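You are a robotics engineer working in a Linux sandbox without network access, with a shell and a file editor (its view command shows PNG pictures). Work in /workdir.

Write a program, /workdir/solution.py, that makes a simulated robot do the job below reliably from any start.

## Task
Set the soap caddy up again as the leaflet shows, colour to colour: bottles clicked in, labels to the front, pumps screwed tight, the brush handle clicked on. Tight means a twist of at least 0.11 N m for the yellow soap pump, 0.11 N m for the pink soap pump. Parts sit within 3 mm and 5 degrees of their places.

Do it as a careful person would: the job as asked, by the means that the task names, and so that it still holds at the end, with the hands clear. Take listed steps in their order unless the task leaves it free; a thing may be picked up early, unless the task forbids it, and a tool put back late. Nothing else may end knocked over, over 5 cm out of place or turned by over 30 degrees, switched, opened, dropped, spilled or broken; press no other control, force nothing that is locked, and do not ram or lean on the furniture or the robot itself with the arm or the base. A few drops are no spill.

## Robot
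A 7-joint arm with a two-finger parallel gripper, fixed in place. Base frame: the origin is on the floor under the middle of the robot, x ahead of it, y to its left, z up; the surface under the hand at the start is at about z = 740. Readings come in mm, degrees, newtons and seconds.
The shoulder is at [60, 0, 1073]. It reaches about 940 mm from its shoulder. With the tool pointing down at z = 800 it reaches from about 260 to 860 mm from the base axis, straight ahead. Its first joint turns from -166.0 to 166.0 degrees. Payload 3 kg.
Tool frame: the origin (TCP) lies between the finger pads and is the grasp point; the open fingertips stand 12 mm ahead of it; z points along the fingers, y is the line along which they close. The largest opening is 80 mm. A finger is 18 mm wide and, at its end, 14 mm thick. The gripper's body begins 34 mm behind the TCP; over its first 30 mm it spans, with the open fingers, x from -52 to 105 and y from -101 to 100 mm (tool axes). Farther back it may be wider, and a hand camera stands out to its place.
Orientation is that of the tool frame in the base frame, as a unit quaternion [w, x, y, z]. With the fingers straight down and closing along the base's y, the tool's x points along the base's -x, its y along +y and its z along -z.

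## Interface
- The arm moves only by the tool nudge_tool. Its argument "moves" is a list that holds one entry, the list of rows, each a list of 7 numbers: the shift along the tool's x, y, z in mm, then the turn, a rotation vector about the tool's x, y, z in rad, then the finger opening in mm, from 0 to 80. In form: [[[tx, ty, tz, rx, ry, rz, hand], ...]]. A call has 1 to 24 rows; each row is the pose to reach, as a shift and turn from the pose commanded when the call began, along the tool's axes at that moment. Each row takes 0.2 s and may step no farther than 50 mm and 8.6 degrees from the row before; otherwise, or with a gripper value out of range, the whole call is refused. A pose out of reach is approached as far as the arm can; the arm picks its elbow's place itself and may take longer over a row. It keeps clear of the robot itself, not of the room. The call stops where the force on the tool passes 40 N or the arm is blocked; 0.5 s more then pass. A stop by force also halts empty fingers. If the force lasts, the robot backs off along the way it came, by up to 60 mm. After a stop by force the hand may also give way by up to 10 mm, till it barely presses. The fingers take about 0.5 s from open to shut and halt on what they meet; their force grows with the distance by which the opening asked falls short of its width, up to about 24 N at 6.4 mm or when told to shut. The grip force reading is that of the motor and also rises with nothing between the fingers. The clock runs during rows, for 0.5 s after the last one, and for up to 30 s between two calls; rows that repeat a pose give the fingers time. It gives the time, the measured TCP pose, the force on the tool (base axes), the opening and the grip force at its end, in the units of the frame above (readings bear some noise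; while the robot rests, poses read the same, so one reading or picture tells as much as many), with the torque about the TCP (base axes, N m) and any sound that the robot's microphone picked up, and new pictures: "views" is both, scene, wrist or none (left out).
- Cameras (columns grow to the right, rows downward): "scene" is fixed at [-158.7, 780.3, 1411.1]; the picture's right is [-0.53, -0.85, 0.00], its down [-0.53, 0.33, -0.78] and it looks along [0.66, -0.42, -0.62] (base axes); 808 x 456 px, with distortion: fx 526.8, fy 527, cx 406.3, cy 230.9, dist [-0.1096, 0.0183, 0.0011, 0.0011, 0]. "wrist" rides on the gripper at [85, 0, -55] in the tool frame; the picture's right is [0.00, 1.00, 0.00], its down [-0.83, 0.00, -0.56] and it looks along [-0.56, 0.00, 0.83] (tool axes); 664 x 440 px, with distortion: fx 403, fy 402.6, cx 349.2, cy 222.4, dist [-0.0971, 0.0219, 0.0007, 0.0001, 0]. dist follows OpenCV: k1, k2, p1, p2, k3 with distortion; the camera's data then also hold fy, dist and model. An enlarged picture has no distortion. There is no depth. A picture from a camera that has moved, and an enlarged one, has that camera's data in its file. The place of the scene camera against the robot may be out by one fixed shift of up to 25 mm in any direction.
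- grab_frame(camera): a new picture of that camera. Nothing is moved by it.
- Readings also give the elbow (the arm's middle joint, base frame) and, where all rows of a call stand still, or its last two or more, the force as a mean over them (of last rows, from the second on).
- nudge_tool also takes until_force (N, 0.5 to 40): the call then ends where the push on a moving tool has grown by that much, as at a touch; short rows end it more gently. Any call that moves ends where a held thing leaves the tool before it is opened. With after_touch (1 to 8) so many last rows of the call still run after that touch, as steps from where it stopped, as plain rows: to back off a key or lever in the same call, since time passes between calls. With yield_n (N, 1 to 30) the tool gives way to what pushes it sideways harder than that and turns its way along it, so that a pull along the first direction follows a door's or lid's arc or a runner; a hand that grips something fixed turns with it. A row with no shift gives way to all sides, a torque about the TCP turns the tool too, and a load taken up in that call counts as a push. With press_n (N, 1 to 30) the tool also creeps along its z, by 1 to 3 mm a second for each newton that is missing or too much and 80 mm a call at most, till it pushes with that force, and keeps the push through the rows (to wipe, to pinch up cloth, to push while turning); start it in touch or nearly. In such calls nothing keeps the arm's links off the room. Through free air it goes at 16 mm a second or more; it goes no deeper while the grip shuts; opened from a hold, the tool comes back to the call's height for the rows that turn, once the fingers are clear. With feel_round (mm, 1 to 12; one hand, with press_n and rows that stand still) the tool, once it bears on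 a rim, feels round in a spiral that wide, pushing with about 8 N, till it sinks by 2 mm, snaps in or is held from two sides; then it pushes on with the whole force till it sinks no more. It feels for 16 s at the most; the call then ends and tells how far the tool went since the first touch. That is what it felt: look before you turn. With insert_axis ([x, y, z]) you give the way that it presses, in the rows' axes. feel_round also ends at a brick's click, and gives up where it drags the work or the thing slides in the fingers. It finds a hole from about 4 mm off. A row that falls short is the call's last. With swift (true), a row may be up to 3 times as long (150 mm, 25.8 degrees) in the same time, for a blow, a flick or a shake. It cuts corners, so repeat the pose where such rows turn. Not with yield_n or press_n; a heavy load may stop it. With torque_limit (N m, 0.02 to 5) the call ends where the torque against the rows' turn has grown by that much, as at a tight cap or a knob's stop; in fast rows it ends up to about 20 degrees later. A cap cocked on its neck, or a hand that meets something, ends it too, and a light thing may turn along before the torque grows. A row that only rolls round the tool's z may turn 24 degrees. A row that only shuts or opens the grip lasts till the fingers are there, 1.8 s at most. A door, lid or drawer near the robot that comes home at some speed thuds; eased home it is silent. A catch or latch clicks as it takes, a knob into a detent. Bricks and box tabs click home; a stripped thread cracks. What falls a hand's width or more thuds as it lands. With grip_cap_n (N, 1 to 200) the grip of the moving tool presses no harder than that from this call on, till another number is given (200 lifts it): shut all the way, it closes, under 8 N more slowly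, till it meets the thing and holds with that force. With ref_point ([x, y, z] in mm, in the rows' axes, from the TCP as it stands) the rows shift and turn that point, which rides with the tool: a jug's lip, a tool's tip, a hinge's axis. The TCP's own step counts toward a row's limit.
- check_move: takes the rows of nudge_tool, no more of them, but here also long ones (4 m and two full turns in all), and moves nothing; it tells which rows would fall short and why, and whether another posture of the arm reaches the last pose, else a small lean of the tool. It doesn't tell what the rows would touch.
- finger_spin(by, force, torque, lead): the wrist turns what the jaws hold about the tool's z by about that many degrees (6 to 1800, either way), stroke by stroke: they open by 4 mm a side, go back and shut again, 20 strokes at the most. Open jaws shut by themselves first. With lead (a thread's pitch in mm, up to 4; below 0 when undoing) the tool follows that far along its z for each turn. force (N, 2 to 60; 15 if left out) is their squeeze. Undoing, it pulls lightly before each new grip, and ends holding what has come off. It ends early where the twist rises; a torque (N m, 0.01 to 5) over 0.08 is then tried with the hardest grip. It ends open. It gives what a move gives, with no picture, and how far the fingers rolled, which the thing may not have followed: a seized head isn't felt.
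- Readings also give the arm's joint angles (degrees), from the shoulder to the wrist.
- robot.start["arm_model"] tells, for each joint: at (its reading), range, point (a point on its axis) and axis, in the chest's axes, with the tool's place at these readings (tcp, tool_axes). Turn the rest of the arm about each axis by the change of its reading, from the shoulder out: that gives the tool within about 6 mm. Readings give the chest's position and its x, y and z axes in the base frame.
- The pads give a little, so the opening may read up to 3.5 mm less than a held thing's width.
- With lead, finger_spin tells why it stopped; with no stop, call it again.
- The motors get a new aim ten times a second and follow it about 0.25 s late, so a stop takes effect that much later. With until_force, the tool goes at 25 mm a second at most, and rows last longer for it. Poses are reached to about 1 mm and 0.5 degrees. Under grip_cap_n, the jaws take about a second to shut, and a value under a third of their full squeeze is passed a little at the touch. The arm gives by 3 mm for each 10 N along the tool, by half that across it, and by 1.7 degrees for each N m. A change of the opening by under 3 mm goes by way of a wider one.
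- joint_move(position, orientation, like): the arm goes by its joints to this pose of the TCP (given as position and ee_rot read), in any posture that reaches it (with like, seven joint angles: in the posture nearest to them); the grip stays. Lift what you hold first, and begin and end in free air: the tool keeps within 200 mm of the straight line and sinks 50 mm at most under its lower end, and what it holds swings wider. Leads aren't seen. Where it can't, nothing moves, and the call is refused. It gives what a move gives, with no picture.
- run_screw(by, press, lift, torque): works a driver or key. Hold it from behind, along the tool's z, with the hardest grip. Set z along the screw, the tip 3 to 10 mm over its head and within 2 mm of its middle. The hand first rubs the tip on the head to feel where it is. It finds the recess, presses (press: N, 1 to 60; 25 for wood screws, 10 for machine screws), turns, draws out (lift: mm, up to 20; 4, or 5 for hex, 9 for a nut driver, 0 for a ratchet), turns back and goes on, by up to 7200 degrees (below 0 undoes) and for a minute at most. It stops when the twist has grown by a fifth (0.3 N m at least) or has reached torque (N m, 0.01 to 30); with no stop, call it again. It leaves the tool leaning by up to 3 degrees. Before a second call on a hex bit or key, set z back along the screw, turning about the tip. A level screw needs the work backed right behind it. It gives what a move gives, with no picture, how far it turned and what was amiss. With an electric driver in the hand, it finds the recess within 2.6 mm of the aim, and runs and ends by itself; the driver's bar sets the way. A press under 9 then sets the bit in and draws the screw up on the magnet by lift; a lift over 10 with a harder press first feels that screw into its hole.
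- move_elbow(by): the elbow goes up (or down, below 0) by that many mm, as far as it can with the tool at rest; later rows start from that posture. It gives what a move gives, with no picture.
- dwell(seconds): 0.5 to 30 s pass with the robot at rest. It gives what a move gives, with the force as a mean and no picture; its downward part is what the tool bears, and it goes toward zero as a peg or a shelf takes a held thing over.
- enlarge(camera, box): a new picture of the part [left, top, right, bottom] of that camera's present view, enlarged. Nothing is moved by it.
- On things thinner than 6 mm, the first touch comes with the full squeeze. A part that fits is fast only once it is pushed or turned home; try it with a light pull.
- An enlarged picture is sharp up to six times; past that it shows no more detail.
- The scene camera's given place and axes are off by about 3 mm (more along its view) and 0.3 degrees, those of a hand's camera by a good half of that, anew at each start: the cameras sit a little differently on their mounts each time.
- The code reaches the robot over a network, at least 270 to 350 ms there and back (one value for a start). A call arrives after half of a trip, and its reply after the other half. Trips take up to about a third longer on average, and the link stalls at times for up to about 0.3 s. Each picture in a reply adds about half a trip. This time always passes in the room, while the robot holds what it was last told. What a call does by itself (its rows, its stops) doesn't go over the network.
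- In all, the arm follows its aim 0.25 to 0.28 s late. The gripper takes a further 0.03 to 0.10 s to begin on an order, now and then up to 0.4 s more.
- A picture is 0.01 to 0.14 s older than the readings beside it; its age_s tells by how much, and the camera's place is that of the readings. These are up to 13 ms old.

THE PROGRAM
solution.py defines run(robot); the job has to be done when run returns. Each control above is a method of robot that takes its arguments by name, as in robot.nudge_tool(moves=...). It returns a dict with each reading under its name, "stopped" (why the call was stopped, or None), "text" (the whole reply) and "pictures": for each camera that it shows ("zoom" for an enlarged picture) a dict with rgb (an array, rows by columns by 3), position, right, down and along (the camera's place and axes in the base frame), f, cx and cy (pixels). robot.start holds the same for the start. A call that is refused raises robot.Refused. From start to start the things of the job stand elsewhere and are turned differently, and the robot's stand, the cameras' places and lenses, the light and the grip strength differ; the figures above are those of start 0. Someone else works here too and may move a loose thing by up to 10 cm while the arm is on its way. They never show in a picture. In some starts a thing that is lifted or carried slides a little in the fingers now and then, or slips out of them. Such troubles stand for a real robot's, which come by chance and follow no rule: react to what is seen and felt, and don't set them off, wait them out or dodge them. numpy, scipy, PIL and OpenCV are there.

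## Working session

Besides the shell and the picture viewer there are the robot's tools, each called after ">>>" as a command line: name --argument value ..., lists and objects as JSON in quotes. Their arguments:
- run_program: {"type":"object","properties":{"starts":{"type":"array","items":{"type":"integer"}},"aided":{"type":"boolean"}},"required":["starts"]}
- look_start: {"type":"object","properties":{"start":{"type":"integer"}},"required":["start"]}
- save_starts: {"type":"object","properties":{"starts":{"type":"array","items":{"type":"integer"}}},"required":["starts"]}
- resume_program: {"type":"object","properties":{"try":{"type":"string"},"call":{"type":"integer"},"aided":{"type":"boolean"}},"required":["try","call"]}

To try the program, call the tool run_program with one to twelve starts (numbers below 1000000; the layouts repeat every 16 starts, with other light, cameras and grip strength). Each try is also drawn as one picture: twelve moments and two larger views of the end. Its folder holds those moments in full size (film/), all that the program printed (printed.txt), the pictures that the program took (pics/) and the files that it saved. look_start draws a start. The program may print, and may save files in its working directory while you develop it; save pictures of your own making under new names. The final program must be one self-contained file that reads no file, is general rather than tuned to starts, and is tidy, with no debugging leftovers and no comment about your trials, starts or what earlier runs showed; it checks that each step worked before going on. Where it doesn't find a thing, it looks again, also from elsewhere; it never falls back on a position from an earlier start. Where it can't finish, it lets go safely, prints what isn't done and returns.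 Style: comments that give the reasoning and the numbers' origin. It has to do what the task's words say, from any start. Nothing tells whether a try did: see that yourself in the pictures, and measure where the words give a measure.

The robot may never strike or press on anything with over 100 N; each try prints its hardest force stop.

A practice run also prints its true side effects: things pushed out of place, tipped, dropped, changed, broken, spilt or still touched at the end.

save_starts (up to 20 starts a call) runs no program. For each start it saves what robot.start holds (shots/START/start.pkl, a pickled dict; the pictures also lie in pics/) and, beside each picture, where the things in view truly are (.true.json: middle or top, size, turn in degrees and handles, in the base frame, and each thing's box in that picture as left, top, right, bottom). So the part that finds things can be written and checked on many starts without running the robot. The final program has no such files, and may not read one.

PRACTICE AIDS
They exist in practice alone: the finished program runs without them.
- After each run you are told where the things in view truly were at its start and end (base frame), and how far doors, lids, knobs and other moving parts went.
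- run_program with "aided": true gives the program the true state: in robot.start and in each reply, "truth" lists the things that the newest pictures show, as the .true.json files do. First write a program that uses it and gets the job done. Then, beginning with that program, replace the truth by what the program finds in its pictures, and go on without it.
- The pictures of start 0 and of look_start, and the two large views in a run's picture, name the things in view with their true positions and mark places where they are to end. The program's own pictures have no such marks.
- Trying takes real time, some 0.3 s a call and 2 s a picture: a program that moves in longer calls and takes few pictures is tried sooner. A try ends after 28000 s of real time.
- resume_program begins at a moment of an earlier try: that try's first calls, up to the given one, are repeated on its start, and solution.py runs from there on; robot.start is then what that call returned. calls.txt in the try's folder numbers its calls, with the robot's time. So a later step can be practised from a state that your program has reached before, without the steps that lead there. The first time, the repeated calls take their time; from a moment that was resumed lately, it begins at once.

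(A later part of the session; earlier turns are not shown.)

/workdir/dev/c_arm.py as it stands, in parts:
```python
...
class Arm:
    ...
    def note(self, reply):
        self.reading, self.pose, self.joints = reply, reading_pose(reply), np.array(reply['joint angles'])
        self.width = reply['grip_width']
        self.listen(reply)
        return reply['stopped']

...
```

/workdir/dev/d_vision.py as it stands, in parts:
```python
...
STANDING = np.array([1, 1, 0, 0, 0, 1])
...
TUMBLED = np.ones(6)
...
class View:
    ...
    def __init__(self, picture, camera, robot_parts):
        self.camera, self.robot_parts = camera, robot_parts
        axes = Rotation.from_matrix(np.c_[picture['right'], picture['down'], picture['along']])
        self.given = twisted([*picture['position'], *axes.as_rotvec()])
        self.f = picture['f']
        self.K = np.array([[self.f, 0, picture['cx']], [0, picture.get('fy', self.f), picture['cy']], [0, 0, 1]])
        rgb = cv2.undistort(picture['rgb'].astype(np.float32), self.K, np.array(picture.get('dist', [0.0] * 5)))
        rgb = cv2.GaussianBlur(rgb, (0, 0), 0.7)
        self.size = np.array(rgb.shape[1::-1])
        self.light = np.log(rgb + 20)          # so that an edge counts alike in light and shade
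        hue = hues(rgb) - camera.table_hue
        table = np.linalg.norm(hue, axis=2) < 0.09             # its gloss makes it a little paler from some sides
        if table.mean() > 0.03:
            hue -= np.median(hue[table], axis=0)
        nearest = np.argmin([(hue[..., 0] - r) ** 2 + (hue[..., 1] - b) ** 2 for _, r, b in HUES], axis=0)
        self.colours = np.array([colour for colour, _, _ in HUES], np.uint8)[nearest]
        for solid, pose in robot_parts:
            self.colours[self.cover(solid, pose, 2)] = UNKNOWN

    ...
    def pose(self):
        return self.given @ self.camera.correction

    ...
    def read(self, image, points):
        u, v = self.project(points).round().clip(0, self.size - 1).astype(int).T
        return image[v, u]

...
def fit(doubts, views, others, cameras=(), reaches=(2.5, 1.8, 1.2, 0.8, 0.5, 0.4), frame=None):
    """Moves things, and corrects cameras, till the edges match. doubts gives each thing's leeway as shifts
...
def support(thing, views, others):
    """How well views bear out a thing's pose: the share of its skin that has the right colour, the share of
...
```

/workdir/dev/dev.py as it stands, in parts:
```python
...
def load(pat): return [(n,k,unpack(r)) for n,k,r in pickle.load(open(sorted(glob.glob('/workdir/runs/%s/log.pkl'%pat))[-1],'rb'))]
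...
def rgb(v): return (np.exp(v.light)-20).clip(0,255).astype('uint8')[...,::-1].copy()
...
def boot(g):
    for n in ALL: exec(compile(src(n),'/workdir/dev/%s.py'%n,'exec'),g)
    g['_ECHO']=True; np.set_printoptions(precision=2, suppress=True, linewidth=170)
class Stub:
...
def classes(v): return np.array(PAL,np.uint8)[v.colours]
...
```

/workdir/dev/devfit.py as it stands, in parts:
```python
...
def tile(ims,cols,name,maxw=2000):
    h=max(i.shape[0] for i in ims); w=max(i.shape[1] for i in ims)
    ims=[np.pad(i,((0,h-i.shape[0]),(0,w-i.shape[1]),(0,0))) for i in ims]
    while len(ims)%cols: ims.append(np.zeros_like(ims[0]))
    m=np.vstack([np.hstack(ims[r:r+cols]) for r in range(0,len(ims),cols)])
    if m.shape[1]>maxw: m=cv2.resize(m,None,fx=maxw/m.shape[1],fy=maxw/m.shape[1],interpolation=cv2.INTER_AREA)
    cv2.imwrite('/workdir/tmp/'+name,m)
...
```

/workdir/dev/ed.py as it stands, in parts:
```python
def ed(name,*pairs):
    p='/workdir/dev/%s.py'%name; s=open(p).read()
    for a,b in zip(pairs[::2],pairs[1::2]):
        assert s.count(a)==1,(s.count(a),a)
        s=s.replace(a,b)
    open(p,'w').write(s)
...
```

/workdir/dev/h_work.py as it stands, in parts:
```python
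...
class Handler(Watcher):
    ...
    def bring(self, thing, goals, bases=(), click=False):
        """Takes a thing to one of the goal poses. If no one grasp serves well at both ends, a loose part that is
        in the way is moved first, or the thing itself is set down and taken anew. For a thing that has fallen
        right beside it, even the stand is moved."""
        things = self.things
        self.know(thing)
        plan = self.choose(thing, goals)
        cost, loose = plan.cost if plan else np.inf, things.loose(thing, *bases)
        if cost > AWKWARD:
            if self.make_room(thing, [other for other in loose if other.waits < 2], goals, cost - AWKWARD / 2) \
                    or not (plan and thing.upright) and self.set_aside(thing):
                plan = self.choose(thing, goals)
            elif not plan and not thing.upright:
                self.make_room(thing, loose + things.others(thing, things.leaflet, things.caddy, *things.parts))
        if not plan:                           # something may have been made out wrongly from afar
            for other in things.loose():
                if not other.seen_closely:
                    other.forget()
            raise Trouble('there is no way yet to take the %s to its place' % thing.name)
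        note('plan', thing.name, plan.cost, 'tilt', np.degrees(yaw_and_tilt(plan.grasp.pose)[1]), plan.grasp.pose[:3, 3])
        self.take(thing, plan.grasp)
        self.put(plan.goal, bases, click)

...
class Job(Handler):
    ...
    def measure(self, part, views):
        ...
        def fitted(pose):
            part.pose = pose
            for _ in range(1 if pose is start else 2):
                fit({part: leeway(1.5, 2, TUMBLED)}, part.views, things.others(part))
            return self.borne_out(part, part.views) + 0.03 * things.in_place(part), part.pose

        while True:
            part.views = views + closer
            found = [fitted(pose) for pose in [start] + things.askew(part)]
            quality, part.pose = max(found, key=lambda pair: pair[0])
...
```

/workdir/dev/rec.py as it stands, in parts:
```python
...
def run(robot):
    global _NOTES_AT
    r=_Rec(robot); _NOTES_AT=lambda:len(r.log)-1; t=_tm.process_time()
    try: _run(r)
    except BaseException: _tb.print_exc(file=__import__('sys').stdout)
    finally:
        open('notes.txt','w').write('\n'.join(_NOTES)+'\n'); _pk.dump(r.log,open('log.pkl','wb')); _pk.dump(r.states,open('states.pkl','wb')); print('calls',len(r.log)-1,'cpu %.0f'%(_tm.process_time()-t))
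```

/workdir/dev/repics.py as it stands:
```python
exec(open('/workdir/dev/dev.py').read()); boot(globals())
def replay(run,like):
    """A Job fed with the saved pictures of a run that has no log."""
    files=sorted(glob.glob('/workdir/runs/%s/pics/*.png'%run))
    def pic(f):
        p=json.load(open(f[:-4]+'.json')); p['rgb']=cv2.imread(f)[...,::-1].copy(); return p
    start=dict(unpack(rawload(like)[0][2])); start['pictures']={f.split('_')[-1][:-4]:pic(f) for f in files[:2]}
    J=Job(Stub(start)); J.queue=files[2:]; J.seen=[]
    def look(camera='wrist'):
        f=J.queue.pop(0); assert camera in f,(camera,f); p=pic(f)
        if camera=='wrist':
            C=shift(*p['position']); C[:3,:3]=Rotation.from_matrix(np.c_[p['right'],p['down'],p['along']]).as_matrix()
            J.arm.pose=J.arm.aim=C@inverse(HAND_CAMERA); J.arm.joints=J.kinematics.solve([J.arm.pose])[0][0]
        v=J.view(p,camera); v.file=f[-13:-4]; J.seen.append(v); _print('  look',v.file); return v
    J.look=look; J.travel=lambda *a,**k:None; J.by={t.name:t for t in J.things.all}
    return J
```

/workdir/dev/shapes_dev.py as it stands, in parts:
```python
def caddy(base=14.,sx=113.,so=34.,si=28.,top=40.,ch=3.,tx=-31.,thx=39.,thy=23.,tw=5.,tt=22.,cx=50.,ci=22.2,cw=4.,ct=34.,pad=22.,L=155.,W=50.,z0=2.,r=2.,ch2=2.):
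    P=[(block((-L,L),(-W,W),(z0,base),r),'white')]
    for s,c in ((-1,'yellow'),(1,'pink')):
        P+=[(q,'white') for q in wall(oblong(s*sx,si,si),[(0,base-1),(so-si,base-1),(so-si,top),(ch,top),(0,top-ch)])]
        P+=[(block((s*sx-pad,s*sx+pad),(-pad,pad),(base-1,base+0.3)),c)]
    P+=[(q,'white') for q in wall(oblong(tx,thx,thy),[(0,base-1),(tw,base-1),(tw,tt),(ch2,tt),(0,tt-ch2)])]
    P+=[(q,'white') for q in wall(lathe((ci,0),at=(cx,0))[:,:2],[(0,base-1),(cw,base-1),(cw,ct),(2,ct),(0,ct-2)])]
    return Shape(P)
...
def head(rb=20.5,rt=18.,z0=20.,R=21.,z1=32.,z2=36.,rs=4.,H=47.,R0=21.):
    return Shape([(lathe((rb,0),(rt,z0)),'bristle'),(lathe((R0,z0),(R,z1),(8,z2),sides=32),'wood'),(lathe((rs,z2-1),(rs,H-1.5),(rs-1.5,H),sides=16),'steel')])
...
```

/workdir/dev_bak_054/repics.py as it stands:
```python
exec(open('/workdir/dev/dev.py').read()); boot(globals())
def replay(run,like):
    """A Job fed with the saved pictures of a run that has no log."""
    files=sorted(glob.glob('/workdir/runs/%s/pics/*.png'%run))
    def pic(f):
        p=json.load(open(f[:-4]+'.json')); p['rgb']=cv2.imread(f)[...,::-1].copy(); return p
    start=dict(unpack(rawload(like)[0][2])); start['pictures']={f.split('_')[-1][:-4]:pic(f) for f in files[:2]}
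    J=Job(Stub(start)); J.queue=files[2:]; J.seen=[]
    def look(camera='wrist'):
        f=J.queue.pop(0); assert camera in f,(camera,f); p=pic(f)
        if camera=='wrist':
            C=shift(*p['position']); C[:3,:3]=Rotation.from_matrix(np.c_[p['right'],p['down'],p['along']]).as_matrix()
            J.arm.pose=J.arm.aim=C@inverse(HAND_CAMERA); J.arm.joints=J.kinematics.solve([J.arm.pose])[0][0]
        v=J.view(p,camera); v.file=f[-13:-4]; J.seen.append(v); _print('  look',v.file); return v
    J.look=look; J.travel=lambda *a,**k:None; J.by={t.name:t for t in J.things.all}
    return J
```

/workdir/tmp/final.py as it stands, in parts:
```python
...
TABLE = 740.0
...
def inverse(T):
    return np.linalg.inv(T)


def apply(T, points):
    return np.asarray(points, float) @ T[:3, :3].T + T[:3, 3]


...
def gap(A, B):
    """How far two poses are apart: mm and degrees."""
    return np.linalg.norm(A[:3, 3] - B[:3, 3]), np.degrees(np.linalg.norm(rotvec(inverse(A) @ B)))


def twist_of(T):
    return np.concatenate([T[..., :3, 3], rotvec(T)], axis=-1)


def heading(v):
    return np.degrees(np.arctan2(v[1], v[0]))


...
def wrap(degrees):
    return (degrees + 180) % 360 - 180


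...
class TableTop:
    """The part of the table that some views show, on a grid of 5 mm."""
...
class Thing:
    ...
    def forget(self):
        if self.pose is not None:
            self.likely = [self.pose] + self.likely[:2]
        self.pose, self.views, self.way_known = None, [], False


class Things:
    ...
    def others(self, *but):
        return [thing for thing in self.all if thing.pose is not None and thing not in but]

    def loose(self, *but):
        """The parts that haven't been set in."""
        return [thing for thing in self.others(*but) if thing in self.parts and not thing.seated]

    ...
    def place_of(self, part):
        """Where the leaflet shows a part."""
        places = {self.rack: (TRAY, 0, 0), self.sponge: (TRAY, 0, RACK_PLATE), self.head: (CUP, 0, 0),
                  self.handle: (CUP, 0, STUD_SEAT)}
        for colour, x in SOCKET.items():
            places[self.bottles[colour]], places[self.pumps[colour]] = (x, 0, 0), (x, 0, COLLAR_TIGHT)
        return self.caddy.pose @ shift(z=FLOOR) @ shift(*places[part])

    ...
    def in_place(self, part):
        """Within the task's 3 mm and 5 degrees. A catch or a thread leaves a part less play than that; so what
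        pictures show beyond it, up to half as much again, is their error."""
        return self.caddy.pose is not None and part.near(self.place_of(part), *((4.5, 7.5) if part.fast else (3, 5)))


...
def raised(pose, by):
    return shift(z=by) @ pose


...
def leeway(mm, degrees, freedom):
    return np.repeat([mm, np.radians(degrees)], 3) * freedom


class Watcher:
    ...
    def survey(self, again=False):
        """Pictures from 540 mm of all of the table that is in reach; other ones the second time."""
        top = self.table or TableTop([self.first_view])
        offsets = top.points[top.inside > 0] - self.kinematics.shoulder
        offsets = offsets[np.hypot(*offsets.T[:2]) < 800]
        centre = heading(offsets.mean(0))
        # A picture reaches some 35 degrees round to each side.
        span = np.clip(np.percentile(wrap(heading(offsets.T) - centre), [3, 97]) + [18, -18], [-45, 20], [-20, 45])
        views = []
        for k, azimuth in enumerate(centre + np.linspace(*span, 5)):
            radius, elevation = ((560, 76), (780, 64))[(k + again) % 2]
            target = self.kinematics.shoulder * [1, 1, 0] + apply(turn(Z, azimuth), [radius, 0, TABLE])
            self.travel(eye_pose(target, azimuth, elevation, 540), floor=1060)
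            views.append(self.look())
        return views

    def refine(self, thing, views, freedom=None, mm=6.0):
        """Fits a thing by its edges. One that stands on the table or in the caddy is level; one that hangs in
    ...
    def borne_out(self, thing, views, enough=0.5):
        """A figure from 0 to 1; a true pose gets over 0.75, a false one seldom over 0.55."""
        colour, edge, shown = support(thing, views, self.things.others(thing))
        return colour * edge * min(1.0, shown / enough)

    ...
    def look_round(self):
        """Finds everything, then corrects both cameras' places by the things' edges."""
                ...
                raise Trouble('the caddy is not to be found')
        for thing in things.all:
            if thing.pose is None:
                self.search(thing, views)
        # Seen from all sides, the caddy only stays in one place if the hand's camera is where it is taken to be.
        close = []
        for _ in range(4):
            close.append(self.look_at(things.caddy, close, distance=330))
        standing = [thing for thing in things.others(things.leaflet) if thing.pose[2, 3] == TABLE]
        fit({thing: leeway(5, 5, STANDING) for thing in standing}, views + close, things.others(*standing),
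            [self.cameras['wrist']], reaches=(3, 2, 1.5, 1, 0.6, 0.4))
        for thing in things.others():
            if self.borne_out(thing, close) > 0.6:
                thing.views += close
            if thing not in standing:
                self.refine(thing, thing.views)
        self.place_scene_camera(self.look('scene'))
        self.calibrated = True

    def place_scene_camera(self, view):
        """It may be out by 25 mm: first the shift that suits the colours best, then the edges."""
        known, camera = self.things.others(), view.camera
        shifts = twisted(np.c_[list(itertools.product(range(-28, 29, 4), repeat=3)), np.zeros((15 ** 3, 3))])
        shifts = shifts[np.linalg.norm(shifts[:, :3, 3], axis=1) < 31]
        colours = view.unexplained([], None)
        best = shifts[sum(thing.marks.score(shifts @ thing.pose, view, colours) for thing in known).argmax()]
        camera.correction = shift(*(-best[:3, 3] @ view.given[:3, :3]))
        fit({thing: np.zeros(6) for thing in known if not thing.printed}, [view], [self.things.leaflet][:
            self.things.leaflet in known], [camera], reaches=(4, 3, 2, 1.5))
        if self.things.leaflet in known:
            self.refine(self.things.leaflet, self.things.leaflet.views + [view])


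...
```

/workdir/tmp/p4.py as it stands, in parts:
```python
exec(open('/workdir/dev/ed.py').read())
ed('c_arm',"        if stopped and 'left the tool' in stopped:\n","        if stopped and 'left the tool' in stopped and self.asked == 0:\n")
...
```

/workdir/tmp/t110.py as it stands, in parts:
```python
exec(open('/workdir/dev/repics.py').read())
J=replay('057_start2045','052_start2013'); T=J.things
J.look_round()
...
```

```bash
cd /workdir; nproc; free -g | head -2; sed -n '/^def fit/,/^def [a-z_]*(/p;/^STANDING/,/^TUMBLED/p' dev/d_vision.py; cat > tmp/t111.py <<'E'
exec(open('/workdir/dev/repics.py').read())
run=sys.argv[1]
J=replay(run,'052_start2013'); T=J.things; _ECHO=False
J.look_at=lambda *a,**k:J.look()
J.look_round()
for t in (T.rack,T.sponge,T.head): t.pose=T.place_of(t); t.seated=True; t.way_known=True; t.lifted=True
files=list(J.queue)
def aimed(f,p):
    d=json.load(open(f[:-4]+'.json')); r=p-np.array(d['position']); return 'wrist' in f and np.linalg.norm(np.cross(r,d['along']))<9 and 230<np.linalg.norm(r)<340
J.arm.width=54
fs=[f for f in files if aimed(f,T.head.middle)][:2]
J.queue=list(fs); vs=[J.look() for f in fs]
c0=T.caddy.pose; h=T.head
fit({h:leeway(1.5,2,TUMBLED)},vs,T.others(h)); a=apply(inverse(T.place_of(h)),h.middle)-h.shape.middle
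J.refine(T.caddy,vs,np.array([1,1,1,0,0,1]),mm=3); b=apply(inverse(T.place_of(h)),h.middle)-h.shape.middle
_print('R',run,len(fs),'cam',(twist_of(J.cameras['wrist'].correction)*[1,1,1,57,57,57])[:4],'abs',a,'rel',b,'caddy',(T.caddy.pose-c0)[:3,3])
E
ls -d runs/056_* runs/057_* | sed 's,runs/,,' | OMP_NUM_THREADS=1 OPENBLAS_NUM_THREADS=1 xargs -P 4 -I{} sh -c 'python tmp/t111.py {} 2>&1 | grep -v "look" | tail -1' | sort
```

```text
2
               total        used        free      shared  buff/cache   available
Mem:               3           0           3           0           0           3
STANDING = np.array([1, 1, 0, 0, 0, 1])
RESTING = np.array([1, 1, 0.2, 0.1, 0.1, 1])
TUMBLED = np.ones(6)
def fit(doubts, views, others, cameras=(), reaches=(2.5, 1.8, 1.2, 0.8, 0.5, 0.4), frame=None):
    """Moves things, and corrects cameras, till the edges match. doubts gives each thing's leeway as shifts
    and turns, along the base's axes at its middle or else in the frame given."""
    things = list(doubts)
    leeway = np.maximum(np.concatenate([doubts[t] for t in things] + [c.doubt for c in cameras]), 1e-6)
    moved = np.concatenate([np.zeros(6 * len(things))] + [twist_of(c.correction) for c in cameras])
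    for reach in reaches:
        frames = [shift(*t.middle) if frame is None else frame for t in things]
        rows, found = [], []
        for (i, thing), view in itertools.product(enumerate(things), views):
            edges = Edges(thing, view, [t for t in [*things, *others] if t is not thing], reach)
            row = np.zeros((len(edges.off), len(leeway)))
            row[:, 6 * i:6 * i + 6] = edges.motion(frames[i])
            if view.camera in cameras:
                k = 6 * (len(things) + cameras.index(view.camera))
                row[:, k:k + 6] = -edges.motion(view.pose)
            # An edge is good to 0.4 pixels and a model to 0.2 mm; errors repeat along 10 mm of an edge.
            weight = edges.strength * edges.length / 10 / ((0.4 * edges.pixel) ** 2 + 0.2 ** 2)
            rows.append(row * leeway)
            found.append(np.c_[edges.off, weight, edges.reach])
        J, (off, weight, scale) = np.vstack(rows), np.vstack(found).T
        x = np.zeros(len(leeway))
        for tolerance in (2, 1, 0.7, 0.5, 0.5):
            W = weight / (1 + ((off - J @ x) / (tolerance * scale)) ** 2) ** 2
            x = np.linalg.solve(J.T @ (J * W[:, None]) + np.eye(len(x)), J.T @ (W * off) - moved / leeway)
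        moved += x * leeway
        steps = twisted((x * leeway).reshape(-1, 6))
        for thing, F, step in zip(things, frames, steps):
            thing.pose = F @ step @ inverse(F) @ thing.pose
        for camera, step in zip(cameras, steps[len(things):]):
            camera.correction = camera.correction @ step


def support(thing, views, others):
IndexError: index -1 is out of bounds for axis 0 with size 0
R 056_start2024 2 cam [1.01 0.57 0.22 0.14] abs [0.08 0.59 0.2 ] rel [0.04 0.48 0.03] caddy [0.13 0.08 0.17]
R 056_start2025 2 cam [ 0.26 -0.28 -0.7   0.08] abs [0.11 0.67 0.2 ] rel [ 0.1   0.56 -0.22] caddy [0.08 0.1  0.42]
R 056_start2026 2 cam [-1.29  0.89 -1.04  0.23] abs [ 0.72 -0.3  -0.14] rel [ 0.84 -0.26 -0.55] caddy [0.09 0.11 0.42]
R 056_start2027 2 cam [0.41 1.64 0.98 0.27] abs [-0.03  0.15  0.25] rel [-0.08 -0.12  0.18] caddy [0.19 0.17 0.07]
R 056_start2028 2 cam [ 0.23 -1.17  0.73 -0.07] abs [ 1.14 -0.46 -0.02] rel [ 0.9  -0.38 -0.08] caddy [-0.07 -0.25  0.06]
R 056_start2029 2 cam [-0.07  1.11 -1.   -0.05] abs [ 0.   -0.13 -0.37] rel [ 0.07 -0.18 -0.54] caddy [ 0.13 -0.05  0.18]
R 056_start2030 2 cam [-0.06  0.4  -1.82 -0.  ] abs [-1.31  0.21  0.32] rel [-1.17  0.34  0.05] caddy [-0.18 -0.01  0.28]
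R 056_start2031 2 cam [0.67 2.28 2.71 0.17] abs [-0.46  0.14 -0.02] rel [-0.35  0.14 -0.45] caddy [-0.07  0.07  0.43]
R 056_start2033 2 cam [ 0.77  1.94 -2.79  0.07] abs [ 0.99  0.54 -0.6 ] rel [ 0.97  0.58 -0.42] caddy [-0.   -0.04 -0.18]
R 056_start2034 2 cam [0.01 1.2  1.77 0.05] abs [-0.41  0.04 -0.46] rel [-0.36  0.06 -0.29] caddy [-0.02 -0.06 -0.17]
R 056_start2035 2 cam [-0.28  1.57 -4.76 -0.16] abs [-1.26 -0.14  0.07] rel [-1.21 -0.05 -0.41] caddy [-0.01 -0.11  0.48]
R 057_start2036 2 cam [ 0.78  1.25 -1.5  -0.03] abs [-0.2  -0.04 -0.1 ] rel [-0.27  0.04  0.1 ] caddy [-0.03 -0.07 -0.2 ]
R 057_start2037 2 cam [ 1.4   0.02  2.9  -0.09] abs [0.33 0.42 0.15] rel [ 0.    0.49 -0.04] caddy [-0.34 -0.05  0.19]
R 057_start2038 2 cam [ 0.37  2.85 -4.58  0.01] abs [ 0.81 -0.58 -0.08] rel [ 0.75 -0.54 -0.29] caddy [0.09 0.01 0.22]
R 057_start2039 2 cam [ 0.49  1.68 -0.21 -0.18] abs [0.15 0.29 0.01] rel [ 0.19  0.38 -0.01] caddy [-0.07 -0.07  0.02]
R 057_start2040 2 cam [-1.3   1.59 -1.23  0.12] abs [-0.58  1.03  0.38] rel [-0.39  0.97  0.11] caddy [-0.1   0.18  0.27]
R 057_start2041 2 cam [ 1.62  1.14 -1.95  0.14] abs [-0.08  0.14 -0.13] rel [-0.02  0.14  0.11] caddy [-0.08 -0.   -0.24]
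R 057_start2042 2 cam [ 1.09  0.79  2.14 -0.04] abs [ 0.64 -0.53  0.23] rel [ 0.63 -0.52  0.06] caddy [ 0.   -0.    0.17]
R 057_start2043 2 cam [ 0.22  0.45 -1.37  0.12] abs [-0.85  1.06 -0.06] rel [-0.83  1.02 -0.54] caddy [0.   0.04 0.48]
R 057_start2044 2 cam [-0.81 -0.3  -2.59  0.06] abs [-0.21 -0.08  0.22] rel [-0.07 -0.04  0.06] caddy [-0.02  0.14  0.16]
R 057_start2045 2 cam [ 1.05  1.2   1.97 -0.22] abs [-0.28 -1.52 -2.34] rel [-0.85 -0.1  -1.94] caddy [-1.31  0.64 -0.4 ]
R 057_start2046 2 cam [1.02 0.03 1.67 0.07] abs [-0.03  0.45  0.2 ] rel [ 0.08  0.21 -0.  ] caddy [0.03 0.24 0.2 ]
R 057_start2047 2 cam [-1.45 -0.17  1.24  0.09] abs [ 0.48  0.23 -0.15] rel [ 0.6   0.03 -0.29] caddy [0.02 0.23 0.15]
```

```bash
cd /workdir; sed -n '/^class Camera/,/^class Marks/p;/^class Edges/,/^def fit/p' dev/d_vision.py | head -190; cat > tmp/t112.py <<'E'
exec(open('/workdir/dev/repics.py').read())
run=sys.argv[1]
J=replay(run,'052_start2013'); T=J.things; _ECHO=False
J.look_at=lambda *a,**k:J.look()
J.look_round()
vs=[v for v in J.seen if 'wrist' in v.file]; cam=J.cameras['wrist']
standing=[t for t in T.others(T.leaflet) if t.pose[2,3]==TABLE]
def rep(s): _print(s,(twist_of(cam.correction)*[1,1,1,57,57,57]),T.caddy.pose[:2,3],np.array([support(T.caddy,[v],T.others(T.caddy))[1] for v in vs]))
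rep('first')
for k in range(4):
    fit({t: leeway(5,5,STANDING) for t in standing}, vs, T.others(*standing),[cam],reaches=(3,2,1.5,1,.6,.4)); rep(k)
E
python tmp/t112.py 057_start2045 | grep -v look; python tmp/t111.py 056_start2032 2>&1 | tail -20
```

```text
class Camera:
    """Keeps the correction of a camera's given place, how far off that is said to be, and the table's hue."""

    def __init__(self, picture, mm, degrees):
        self.correction, self.doubt = np.eye(4), np.repeat([mm, np.radians(degrees)], 3)
        # A cast shifts all hues between cool and warm, but the table stays the bluest of what fills a
        # twentieth of the picture.
        hue = hues(cv2.GaussianBlur(picture['rgb'].astype(np.float32), (0, 0), 2))[::2, ::2].reshape(-1, 2)
        line = np.arange(-0.45, 0.1, 0.01)[:, None] * [1, -1]
        shares = np.array([(np.abs(hue - point).max(1) < 0.05).mean() for point in line])
        self.table_hue = line[np.argmax(shares >= min(0.05, shares.max()))]
        for _ in range(3):
            self.table_hue = np.median(hue[np.linalg.norm(hue - self.table_hue, axis=1) < 0.08], axis=0)


class View:
    """A picture without distortion, its pixels sorted by colour, and the robot's parts that are in it."""

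    def __init__(self, picture, camera, robot_parts):
        self.camera, self.robot_parts = camera, robot_parts
        axes = Rotation.from_matrix(np.c_[picture['right'], picture['down'], picture['along']])
        self.given = twisted([*picture['position'], *axes.as_rotvec()])
        self.f = picture['f']
        self.K = np.array([[self.f, 0, picture['cx']], [0, picture.get('fy', self.f), picture['cy']], [0, 0, 1]])
        rgb = cv2.undistort(picture['rgb'].astype(np.float32), self.K, np.array(picture.get('dist', [0.0] * 5)))
        rgb = cv2.GaussianBlur(rgb, (0, 0), 0.7)
        self.size = np.array(rgb.shape[1::-1])
        self.light = np.log(rgb + 20)          # so that an edge counts alike in light and shade
        hue = hues(rgb) - camera.table_hue
        table = np.linalg.norm(hue, axis=2) < 0.09             # its gloss makes it a little paler from some sides
        if table.mean() > 0.03:
            hue -= np.median(hue[table], axis=0)
        nearest = np.argmin([(hue[..., 0] - r) ** 2 + (hue[..., 1] - b) ** 2 for _, r, b in HUES], axis=0)
        self.colours = np.array([colour for colour, _, _ in HUES], np.uint8)[nearest]
        for solid, pose in robot_parts:
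            self.colours[self.cover(solid, pose, 2)] = UNKNOWN

    @property
    def pose(self):
        return self.given @ self.camera.correction

    def project(self, points):
        """Pixel places; points behind the camera land far outside the picture."""
        p = apply(inverse(self.pose), points) @ self.K.T
        return p[..., :2] / np.maximum(p[..., 2:], 1e-3)

    def rays(self, pixels):
        return (pixels - self.K[:2, 2]) / np.diag(self.K)[:2] @ self.pose[:3, :2].T + self.pose[:3, 2]

    def at_height(self, pixels, z):
        rays, eye = self.rays(pixels), self.pose[:3, 3]
        return eye + rays * ((z - eye[2]) / np.minimum(rays[..., 2], -0.02))[..., None]

    def cover(self, solid, pose, grow):
        """The pixels that a solid covers, and so many more all round."""
        mask = np.zeros(self.size[::-1], np.uint8)
        for hull in solid.hulls:
            corners = apply(pose, hull.points[hull.vertices])
            corners = corners[apply(inverse(self.pose), corners)[:, 2] > 10]
            if len(corners) > 2:
                cv2.fillConvexPoly(mask, cv2.convexHull(self.project(corners).round().astype(np.int32)), 1)
        return cv2.dilate(mask, np.ones((2 * grow + 1,) * 2, np.uint8)) > 0

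    def shows(self, points, others):
        """Which points are in the picture and not behind the robot or one of the other things."""
        pixels = self.project(points)
        shown = ((pixels > 3) & (pixels < self.size - 4)).all(1)
        for solid, pose in self.robot_parts + [(other.shape, other.pose) for other in others]:
            back = inverse(pose)
            shown[shown] = ~solid.hides(apply(back, points[shown]), apply(back, self.pose[:3, 3]), grow=0.4)
        return shown

    def read(self, image, points):
        u, v = self.project(points).round().clip(0, self.size - 1).astype(int).T
        return image[v, u]

    def colours_at(self, points, others):
        return np.where(self.shows(points, others), self.read(self.colours, points), UNKNOWN)

    def broad_grey(self, points, mm):
        """Which points lie on a patch of grey that is over so many mm wide, at their distance."""
        size = int(mm * self.f / np.linalg.norm(points[0] - self.pose[:3, 3])) + 2
        disc = cv2.getStructuringElement(cv2.MORPH_ELLIPSE, (size, size))
        return self.read(cv2.morphologyEx((self.colours == GREY).astype(np.uint8), cv2.MORPH_OPEN, disc), points) > 0

    def unexplained(self, others, table):
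        """The colours, with UNKNOWN wherever the other things account for them or the room begins."""
        colours = self.colours.copy()
        for other in others:
            alike = np.isin(colours, other.shape.colours) | (other.printed & (colours != BLUE))
            colours[alike & self.cover(other.shape, other.pose, 2)] = UNKNOWN
        if table is not None:
            grid = np.dstack(np.meshgrid(*(np.arange(2, n, 4) for n in self.size)))
            outside = (table.margin(self.at_height(grid, TABLE)) == 0).astype(np.uint8)
            colours[cv2.resize(outside, tuple(self.size), interpolation=cv2.INTER_NEAREST) > 0] = UNKNOWN
        colours[[0, -1]] = colours[:, [0, -1]] = UNKNOWN
        return colours


class TableTop:
    """The part of the table that some views show, on a grid of 5 mm."""
    CELL, HALF = 5, 300

    def __init__(self, views):
        x = (np.arange(2 * self.HALF) - self.HALF) * self.CELL
        self.points = np.dstack([*np.meshgrid(x, x, indexing='ij'), np.full((len(x),) * 2, TABLE)])
        blue = np.zeros(self.points.shape[:2], np.uint8)
        for view in views:
            u, v = view.project(self.points).clip(-9, 9999).astype(np.float32).transpose(2, 0, 1)
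            blue |= cv2.remap((view.colours == BLUE).astype(np.uint8), u, v, cv2.INTER_NEAREST)
        blue = cv2.morphologyEx(blue, cv2.MORPH_OPEN, np.ones((5, 5), np.uint8))
        outlines = cv2.findContours(blue, cv2.RETR_EXTERNAL, cv2.CHAIN_APPROX_SIMPLE)[0]
        if not outlines:
            raise Trouble('the table is not in view')
        self.seen = blue > 0
        self.inside = cv2.fillConvexPoly(np.zeros_like(blue), cv2.convexHull(max(outlines, key=cv2.contourArea)), 1)
        self.to_edge = cv2.distanceTransform(self.inside, cv2.DIST_L2, 3) * self.CELL

    def margin(self, points):
        """How far in from the edge some points are."""
        i = (points[..., :2] / self.CELL + self.HALF + 0.5).clip(0, 2 * self.HALF - 1).astype(int)
        return self.to_edge[i[..., 0], i[..., 1]]


class Marks:
class Edges:
    """The edges that a thing should show in a view, and how far off the picture's nearest edges are."""
    STEPS = np.linspace(-2, 2, 25)

    def __init__(self, thing, view, others, reach):
        shape, eye = thing.shape, view.pose[:3, 3]
        seen, rim = shape.outline(apply(inverse(thing.pose), eye))
        points = apply(thing.pose, shape.edge[seen])
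        across = np.cross(unit(points - eye), shape.edge_along[seen] @ thing.pose[:3, :3].T)
        length = shape.edge_length[seen] * np.linalg.norm(across, axis=1)
        keep = length > 0.3
        keep[keep] = view.shows((points + 1.5 * unit(eye - points))[keep], others)
        self.points, self.across, self.length, self.rim = points[keep], unit(across[keep]), length[keep], rim[keep]
        self.pixel = np.linalg.norm(self.points - eye, axis=1) / view.f
        self.reach = np.maximum(reach, 0.8 * self.pixel)
        self.off = self.strength = np.zeros(len(self.points))
        if not keep.any():
            return
        offsets = self.reach[:, None] * self.STEPS
        pixels = view.project(self.points[:, None] + offsets[..., None] * self.across[:, None]).astype(np.float32)
        profile = cv2.remap(view.light, pixels, None, cv2.INTER_CUBIC, borderMode=cv2.BORDER_REPLICATE)
        spacing = offsets[:, 1] - offsets[:, 0]
        change = np.gradient(profile, axis=1) * (self.pixel / spacing)[:, None, None]
        # Gleams and shadows only change the brightness, so a change of hue is the better sign of an outline.
        slope = np.linalg.norm(change - 0.8 * change.mean(2, keepdims=True), axis=2)
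        before, here, after = slope[:, :-2], slope[:, 1:-1], slope[:, 2:]
        merit = ((here >= before) & (here > after)) * np.sqrt(here) * np.exp(-self.STEPS[1:-1] ** 2 / 2)
        at = np.arange(len(merit)), merit.argmax(1)
        vertex = (after - before)[at] / np.maximum(2 * (2 * here - before - after)[at], 1e-9)
        self.off = offsets[:, 1:-1][at] + vertex.clip(-0.5, 0.5) * spacing
        # Grain and the table's mottling make steps of up to 3 % a pixel.
        self.strength = (merit[at] > 0) * ((np.linalg.norm(change[:, 1:-1][at], axis=1) - 0.03) / 0.12).clip(0, 1)

    def motion(self, frame):
        """How the edges move across themselves for a shift and turn in some frame."""
        return np.c_[self.across @ frame[:3, :3], np.cross(self.points - frame[:3, 3], self.across) @ frame[:3, :3]]


def fit(doubts, views, others, cameras=(), reaches=(2.5, 1.8, 1.2, 0.8, 0.5, 0.4), frame=None):
first [ 1.05  1.2   1.97 -0.22 -0.01 -0.01] [447.72 353.31] [0.98 0.98 1.   0.99 0.99 0.97 0.79 0.86 0.83]
0 [ 1.95  0.11  2.73 -0.39 -0.01  0.02] [447.72 353.31] [0.96 0.98 0.99 0.99 0.99 0.98 0.78 0.86 0.91]
1 [ 2.03 -0.04  2.71 -0.41 -0.01  0.03] [447.72 353.31] [0.96 0.98 0.98 0.98 0.98 0.98 0.79 0.88 0.91]
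2 [ 1.95 -0.14  2.7  -0.42  0.    0.03] [447.72 353.31] [0.97 0.97 0.98 0.99 0.98 0.98 0.8  0.88 0.9 ]
3 [ 2.08 -0.16  2.64 -0.42 -0.    0.02] [447.72 353.31] [0.96 0.98 0.98 0.99 0.98 0.98 0.79 0.89 0.92]
    return _quantile_unchecked(
        a, q, axis, out, overwrite_input, method, keepdims, weights)
    return _ureduce(a,
                    func=_quantile_ureduce_func,
    ...<5 lines>...
                    overwrite_input=overwrite_input,
                    method=method)
    r = func(a, **kwargs)
    result = _quantile(arr,
                       quantiles=q,
    ...<2 lines>...
                       out=out,
                       weights=wgt)
    slices_having_nans = np.isnan(arr[-1, ...])
                                  ~~~^^^^^^^^^
IndexError: index -1 is out of bounds for axis 0 with size 0
```

```bash
cd /workdir; sed -i 's/if t.pose\[2,3\]==TABLE\]/if abs(t.pose[2,3]-TABLE)<.01]/' tmp/t112.py; python tmp/t112.py 057_start2045 | grep -v look; cat > tmp/t113.py <<'E'
exec(open('/workdir/dev/repics.py').read())
J=replay('056_start2032','052_start2013'); v=J.first_view
_print(sorted(glob.glob('/workdir/runs/056_start2032/pics/*.png'))[:4], J.cameras['scene'].table_hue, J.cameras['wrist'].table_hue)
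top=TableTop([v])
tile([rgb(v),classes(v),cv2.cvtColor((top.seen*100+top.inside*100).astype('uint8'),cv2.COLOR_GRAY2BGR)],3,'a.png',1500)
E
python tmp/t113.py
```

```text
first [ 1.05  1.2   1.97 -0.22 -0.01 -0.01] [447.72 353.31] [0.98 0.98 1.   0.99 0.99 0.97 0.79 0.86 0.83]
0 [ 1.07  2.98  2.89 -0.16  0.07 -0.06] [447.4 355.3] [0.99 0.99 1.   0.99 0.99 0.98 0.99 0.99 0.97]
1 [ 1.06  2.96  2.93 -0.16  0.07 -0.06] [447.39 355.31] [0.98 1.   1.   0.99 0.99 0.98 0.99 0.99 0.97]
2 [ 1.05  2.98  2.9  -0.16  0.08 -0.06] [447.39 355.31] [0.99 0.99 1.   0.99 0.99 0.97 1.   0.99 0.98]
3 [ 1.06  2.99  2.92 -0.16  0.08 -0.06] [447.39 355.31] [0.98 0.99 1.   0.99 0.99 0.98 0.99 0.99 0.97]
['/workdir/runs/056_start2032/pics/000_scene.png', '/workdir/runs/056_start2032/pics/000_wrist.png', '/workdir/runs/056_start2032/pics/005_wrist.png', '/workdir/runs/056_start2032/pics/009_wrist.png'] [-0.18  0.21] [-0.18  0.24]
```

View /workdir/tmp/a.png

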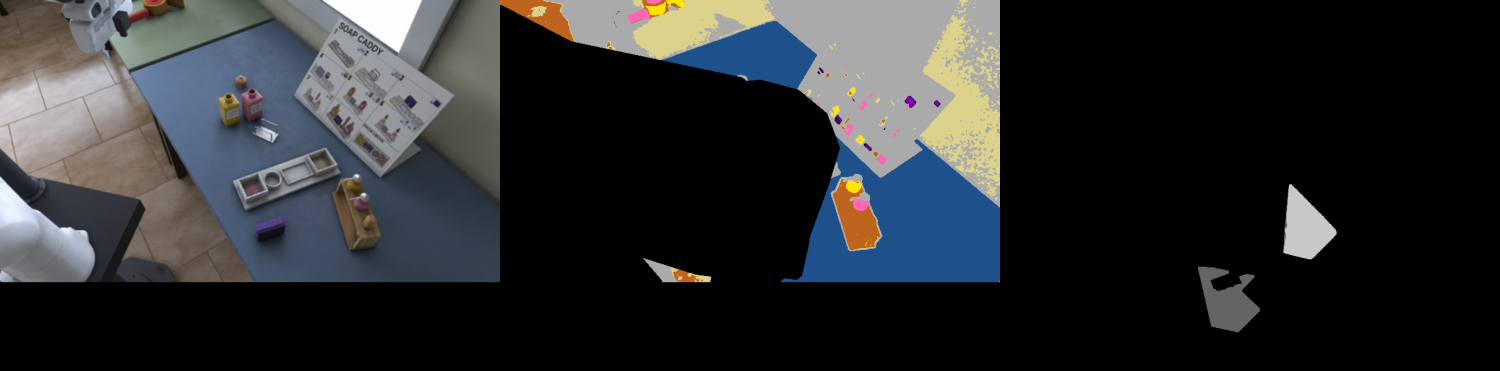

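```bash
cd /workdir; cp -r dev dev_bak_057; cat dev/ed.py; python - <<'E'
exec(open('/workdir/dev/ed.py').read())
ed('g_job','''        standing = [thing for thing in things.others(things.leaflet) if thing.pose[2, 3] == TABLE]
        fit({thing: leeway(5, 5, STANDING) for thing in standing}, views + close, things.others(*standing),
            [self.cameras['wrist']], reaches=(3, 2, 1.5, 1, 0.6, 0.4))
''','''        standing = [thing for thing in things.others(things.leaflet) if thing.pose[2, 3] == TABLE]
        self.place_hand_camera(standing, views + close)
''')
ed('g_job','''    def place_scene_camera(self, view):
''','''    def place_hand_camera(self, standing, views):
        """The fit only finds edges within 3 mm, and the camera may be out by more: it is repeated till it rests."""
        camera = self.cameras['wrist']
        for _ in range(5):
            before = camera.correction
            fit({thing: leeway(5, 5, STANDING) for thing in standing}, views, self.things.others(*standing), [camera],
                reaches=(3, 2, 1.5, 1, 0.6, 0.4))
            note('camera', twist_of(camera.correction) * [1, 1, 1, 57, 57, 57], gap(before, camera.correction)[0])
            if gap(before, camera.correction)[0] < 0.3:
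                break

    def place_scene_camera(self, view):
''')
ed('h_work','''                fit({part: leeway(1.5, 2, TUMBLED)}, part.views, things.others(part))
            return self.borne_out(part, part.views) + 0.03 * things.in_place(part), part.pose
''','''                fit({part: leeway(1.5, 2, TUMBLED)}, part.views, things.others(part))
            quality = self.borne_out(part, part.views)
            # Nothing sinks into what it stands on: so much is the pictures' error.
            part.pose = raised(part.pose, max(0, (start - part.pose)[2, 3]))
            return quality + 0.03 * things.in_place(part), part.pose
''')
ed('h_work','''        if not plan:                           # something may have been made out wrongly from afar
            for other in things.loose():
                if not other.seen_closely:
                    other.forget()
''','''        if not plan:                           # it may have been made out wrongly, or something else from afar
            for other in [thing] + [other for other in things.loose(thing) if not other.seen_closely]:
                other.forget()
''')
E
cat > tmp/t114.py <<'E'
exec(open('/workdir/dev/repics.py').read())
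run=sys.argv[1]; n=int(run.split('start')[1])%16
like=next((f.split('/')[-2] for f in sorted(glob.glob('/workdir/runs/*/log.pkl'))[::-1] if int(f.split('/')[-2].split('start')[1].split('_')[0])%16==n and os.path.getsize(f)>1e6),'052_start2013')
J=replay(run,like); T=J.things; _ECHO=False
J.look_at=lambda *a,**k:J.look(); J.survey=lambda again=False:[J.look() for _ in range(5)]
t=time.process_time(); J.look_round()
vs=[v for v in J.seen if 'wrist' in v.file]
_print(run,[x.split()[-1] for x in _NOTES if 'camera' in x],T.caddy.pose[:2,3].round(1),'%.2f'%min(support(T.caddy,[v],T.others(T.caddy))[1] for v in vs[-4:]),'cpu %.0f'%(time.process_time()-t))
E
ls -d runs/056_* runs/057_* | sed 's,runs/,,' | OMP_NUM_THREADS=1 OPENBLAS_NUM_THREADS=1 xargs -P 2 -I{} sh -c 'python tmp/t114.py {} 2>&1 | tail -1' | sort
```

```text
def ed(name,*pairs):
    p='/workdir/dev/%s.py'%name; s=open(p).read()
    for a,b in zip(pairs[::2],pairs[1::2]):
        assert s.count(a)==1,(s.count(a),a)
        s=s.replace(a,b)
    open(p,'w').write(s)
def swap(name,start,end,new):
    p='/workdir/dev/%s.py'%name; s=open(p).read(); assert s.count(start)==1,(s.count(start),start); a=s.index(start); b=s.index(end,a+1) if end else len(s)
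    open(p,'w').write(s[:a]+new+s[b:])
056_start2024 ['1.18', '0.02'] [535.9 284.3] 0.99 cpu 16
056_start2025 ['0.80', '0.03'] [607.7 466.3] 0.94 cpu 16
056_start2026 ['1.88', '0.03'] [538.4 383. ] 0.93 cpu 16
056_start2027 ['1.96', '0.04'] [606.5 409.8] 0.99 cpu 18
056_start2028 ['1.40', '0.01'] [555.9 388. ] 0.97 cpu 17
056_start2029 ['1.50', '0.05'] [447.3 355.8] 0.94 cpu 16
056_start2030 ['1.86', '0.03'] [563.7 351.4] 0.97 cpu 18
056_start2031 ['3.60', '0.03'] [492.7 340.8] 0.93 cpu 17
056_start2032 ['2.54', '0.02'] [565.4 379.8] 0.98 cpu 16
056_start2033 ['3.49', '0.02'] [494.1 371.2] 0.93 cpu 17
056_start2034 ['2.14', '0.04'] [494.2 248.8] 0.96 cpu 15
056_start2035 ['5.02', '0.12'] [413.2 318.7] 0.96 cpu 15
057_start2036 ['2.11', '0.03'] [452.8 476. ] 0.95 cpu 16
057_start2037 ['3.22', '0.33', '0.05'] [378.3 318.5] 0.90 cpu 16
057_start2038 ['5.41', '0.02'] [561.  292.4] 0.97 cpu 16
057_start2039 ['1.76', '0.08'] [529.9 301.9] 0.97 cpu 18
057_start2040 ['2.39', '0.01'] [537.  285.8] 0.97 cpu 16
057_start2041 ['2.78', '0.02'] [606.1 467.6] 0.97 cpu 16
057_start2042 ['2.52', '0.02'] [539.1 382.8] 0.95 cpu 17
057_start2043 ['1.46', '0.01'] [605.5 410.1] 0.98 cpu 19
057_start2044 ['2.73', '0.04'] [556.9 387.8] 0.92 cpu 16
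057_start2045 ['2.53', '1.98', '0.05'] [447.4 355.3] 0.97 cpu 17
057_start2046 ['1.96', '0.01'] [561.9 351.4] 0.98 cpu 16
057_start2047 ['1.92', '0.02'] [492.  341.2] 0.96 cpu 16
```

```bash
cd /workdir; ls shots | wc -l; cat > tmp/t115.py <<'E'
exec(open('/workdir/dev/dev.py').read()); boot(globals())
for f in sorted(glob.glob('/workdir/shots/*/start.pkl'),key=lambda f:int(f.split('/')[-2]))[:40]:
    try: s=pickle.load(open(f,'rb'))
    except Exception as e: _print(f,'bad'); continue
    if 'J' not in globals(): J=Job(Stub(s)); th=J.things; Things=lambda:th
    J=Job(Stub(s)); top=TableTop([J.first_view]); out=[]
    for m in (top.inside>0,(top.inside>0)|top.seen):
        o=top.points[m]-J.kinematics.shoulder; o=o[np.hypot(*o.T[:2])<800]; c=heading(o.mean(0))
        out+=[len(o),(c+np.clip(np.percentile(wrap(heading(o.T)-c),[3,97])+[18,-18],[-45,20],[-20,45])).round()]
    _print(f.split('/')[-2],*out)
E
python tmp/t115.py
```

```text
96
0 13688 [13. 59.] 13688 [13. 59.]
1 16648 [22. 76.] 16648 [22. 76.]
2 19993 [13. 80.] 19993 [13. 80.]
3 19132 [11. 73.] 19132 [11. 73.]
4 15402 [16. 75.] 15402 [16. 75.]
5 22471 [ 3. 76.] 22471 [ 3. 76.]
6 16397 [ 8. 67.] 16397 [ 8. 67.]
7 15735 [13. 61.] 15735 [13. 61.]
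8 17801 [23. 78.] 17801 [23. 78.]
9 12108 [15. 60.] 12108 [15. 60.]
10 16330 [26. 81.] 16330 [26. 81.]
11 13745 [20. 66.] 13745 [20. 66.]
12 14811 [24. 77.] 14811 [24. 77.]
13 18769 [22. 81.] 18769 [22. 81.]
14 16663 [20. 76.] 16663 [20. 76.]
15 15423 [12. 60.] 15423 [12. 60.]
86 15919 [18. 69.] 15919 [18. 69.]
1000 18352 [ 4. 65.] 18352 [ 4. 65.]
1001 12192 [17. 63.] 12192 [17. 63.]
1002 16934 [13. 68.] 16934 [13. 68.]
1003 15094 [20. 74.] 15094 [20. 74.]
1004 14077 [28. 77.] 14077 [28. 77.]
1005 16545 [33. 83.] 16545 [33. 83.]
1006 14799 [ 6. 52.] 14799 [ 6. 52.]
1007 17270 [18. 77.] 17270 [18. 77.]
1008 13894 [32. 79.] 13894 [32. 79.]
1009 18205 [12. 78.] 18205 [12. 78.]
1010 19598 [12. 78.] 19598 [12. 78.]
1011 19552 [12. 75.] 19552 [12. 75.]
1012 14998 [27. 80.] 14998 [27. 80.]
1013 21162 [12. 81.] 21162 [12. 81.]
1014 17005 [18. 76.] 17005 [18. 76.]
1015 18478 [ 2. 77.] 18478 [ 2. 77.]
1016 17119 [24. 76.] 17119 [24. 76.]
1017 11696 [15. 58.] 11696 [15. 58.]
1018 17014 [23. 81.] 17014 [23. 81.]
1019 7846 [-1. 39.] 10145 [ 9. 63.]
1020 13247 [21. 63.] 13247 [21. 63.]
1021 19956 [11. 77.] 19956 [11. 77.]
1022 15087 [ 8. 57.] 15087 [ 8. 57.]
```

```bash
cd /workdir; python - <<'E'
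exec(open('/workdir/dev/ed.py').read())
ed('g_job','''        offsets = top.points[top.inside > 0] - self.kinematics.shoulder
''','''        offsets = top.points[(top.inside > 0) | top.seen] - self.kinematics.shoulder   # the arm may cut it in two
''')
E
bash dev/final.sh; cp tmp/final.py solution.py; cp tmp/final.py tmp/final_058.py; diff tmp/final_056.py solution.py
```

```text
once: ['numpy']
attrs never read set()
2292 lines
1422c1422
<         offsets = top.points[top.inside > 0] - self.kinematics.shoulder
---
>         offsets = top.points[(top.inside > 0) | top.seen] - self.kinematics.shoulder   # the arm may cut it in two
1647,1648c1647
<         fit({thing: leeway(5, 5, STANDING) for thing in standing}, views + close, things.others(*standing),
<             [self.cameras['wrist']], reaches=(3, 2, 1.5, 1, 0.6, 0.4))
---
>         self.place_hand_camera(standing, views + close)
1656a1656,1665
>     def place_hand_camera(self, standing, views):
>         """The fit only finds edges within 3 mm, and the camera may be out by more: it is repeated till it rests."""
>         camera = self.cameras['wrist']
>         for _ in range(5):
>             before = camera.correction
>             fit({thing: leeway(5, 5, STANDING) for thing in standing}, views, self.things.others(*standing), [camera],
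>                 reaches=(3, 2, 1.5, 1, 0.6, 0.4))
>             if gap(before, camera.correction)[0] < 0.3:
>                 break
> 
1921,1924c1930,1932
<         if not plan:                           # something may have been made out wrongly from afar
<             for other in things.loose():
<                 if not other.seen_closely:
<                     other.forget()
---
>         if not plan:                           # it may have been made out wrongly, or something else from afar
>             for other in [thing] + [other for other in things.loose(thing) if not other.seen_closely]:
>                 other.forget()
2012c2020,2023
<             return self.borne_out(part, part.views) + 0.03 * things.in_place(part), part.pose
---
>             quality = self.borne_out(part, part.views)
>             # Nothing sinks into what it stands on: so much is the pictures' error.
>             part.pose = raised(part.pose, max(0, (start - part.pose)[2, 3]))
>             return quality + 0.03 * things.in_place(part), part.pose
```

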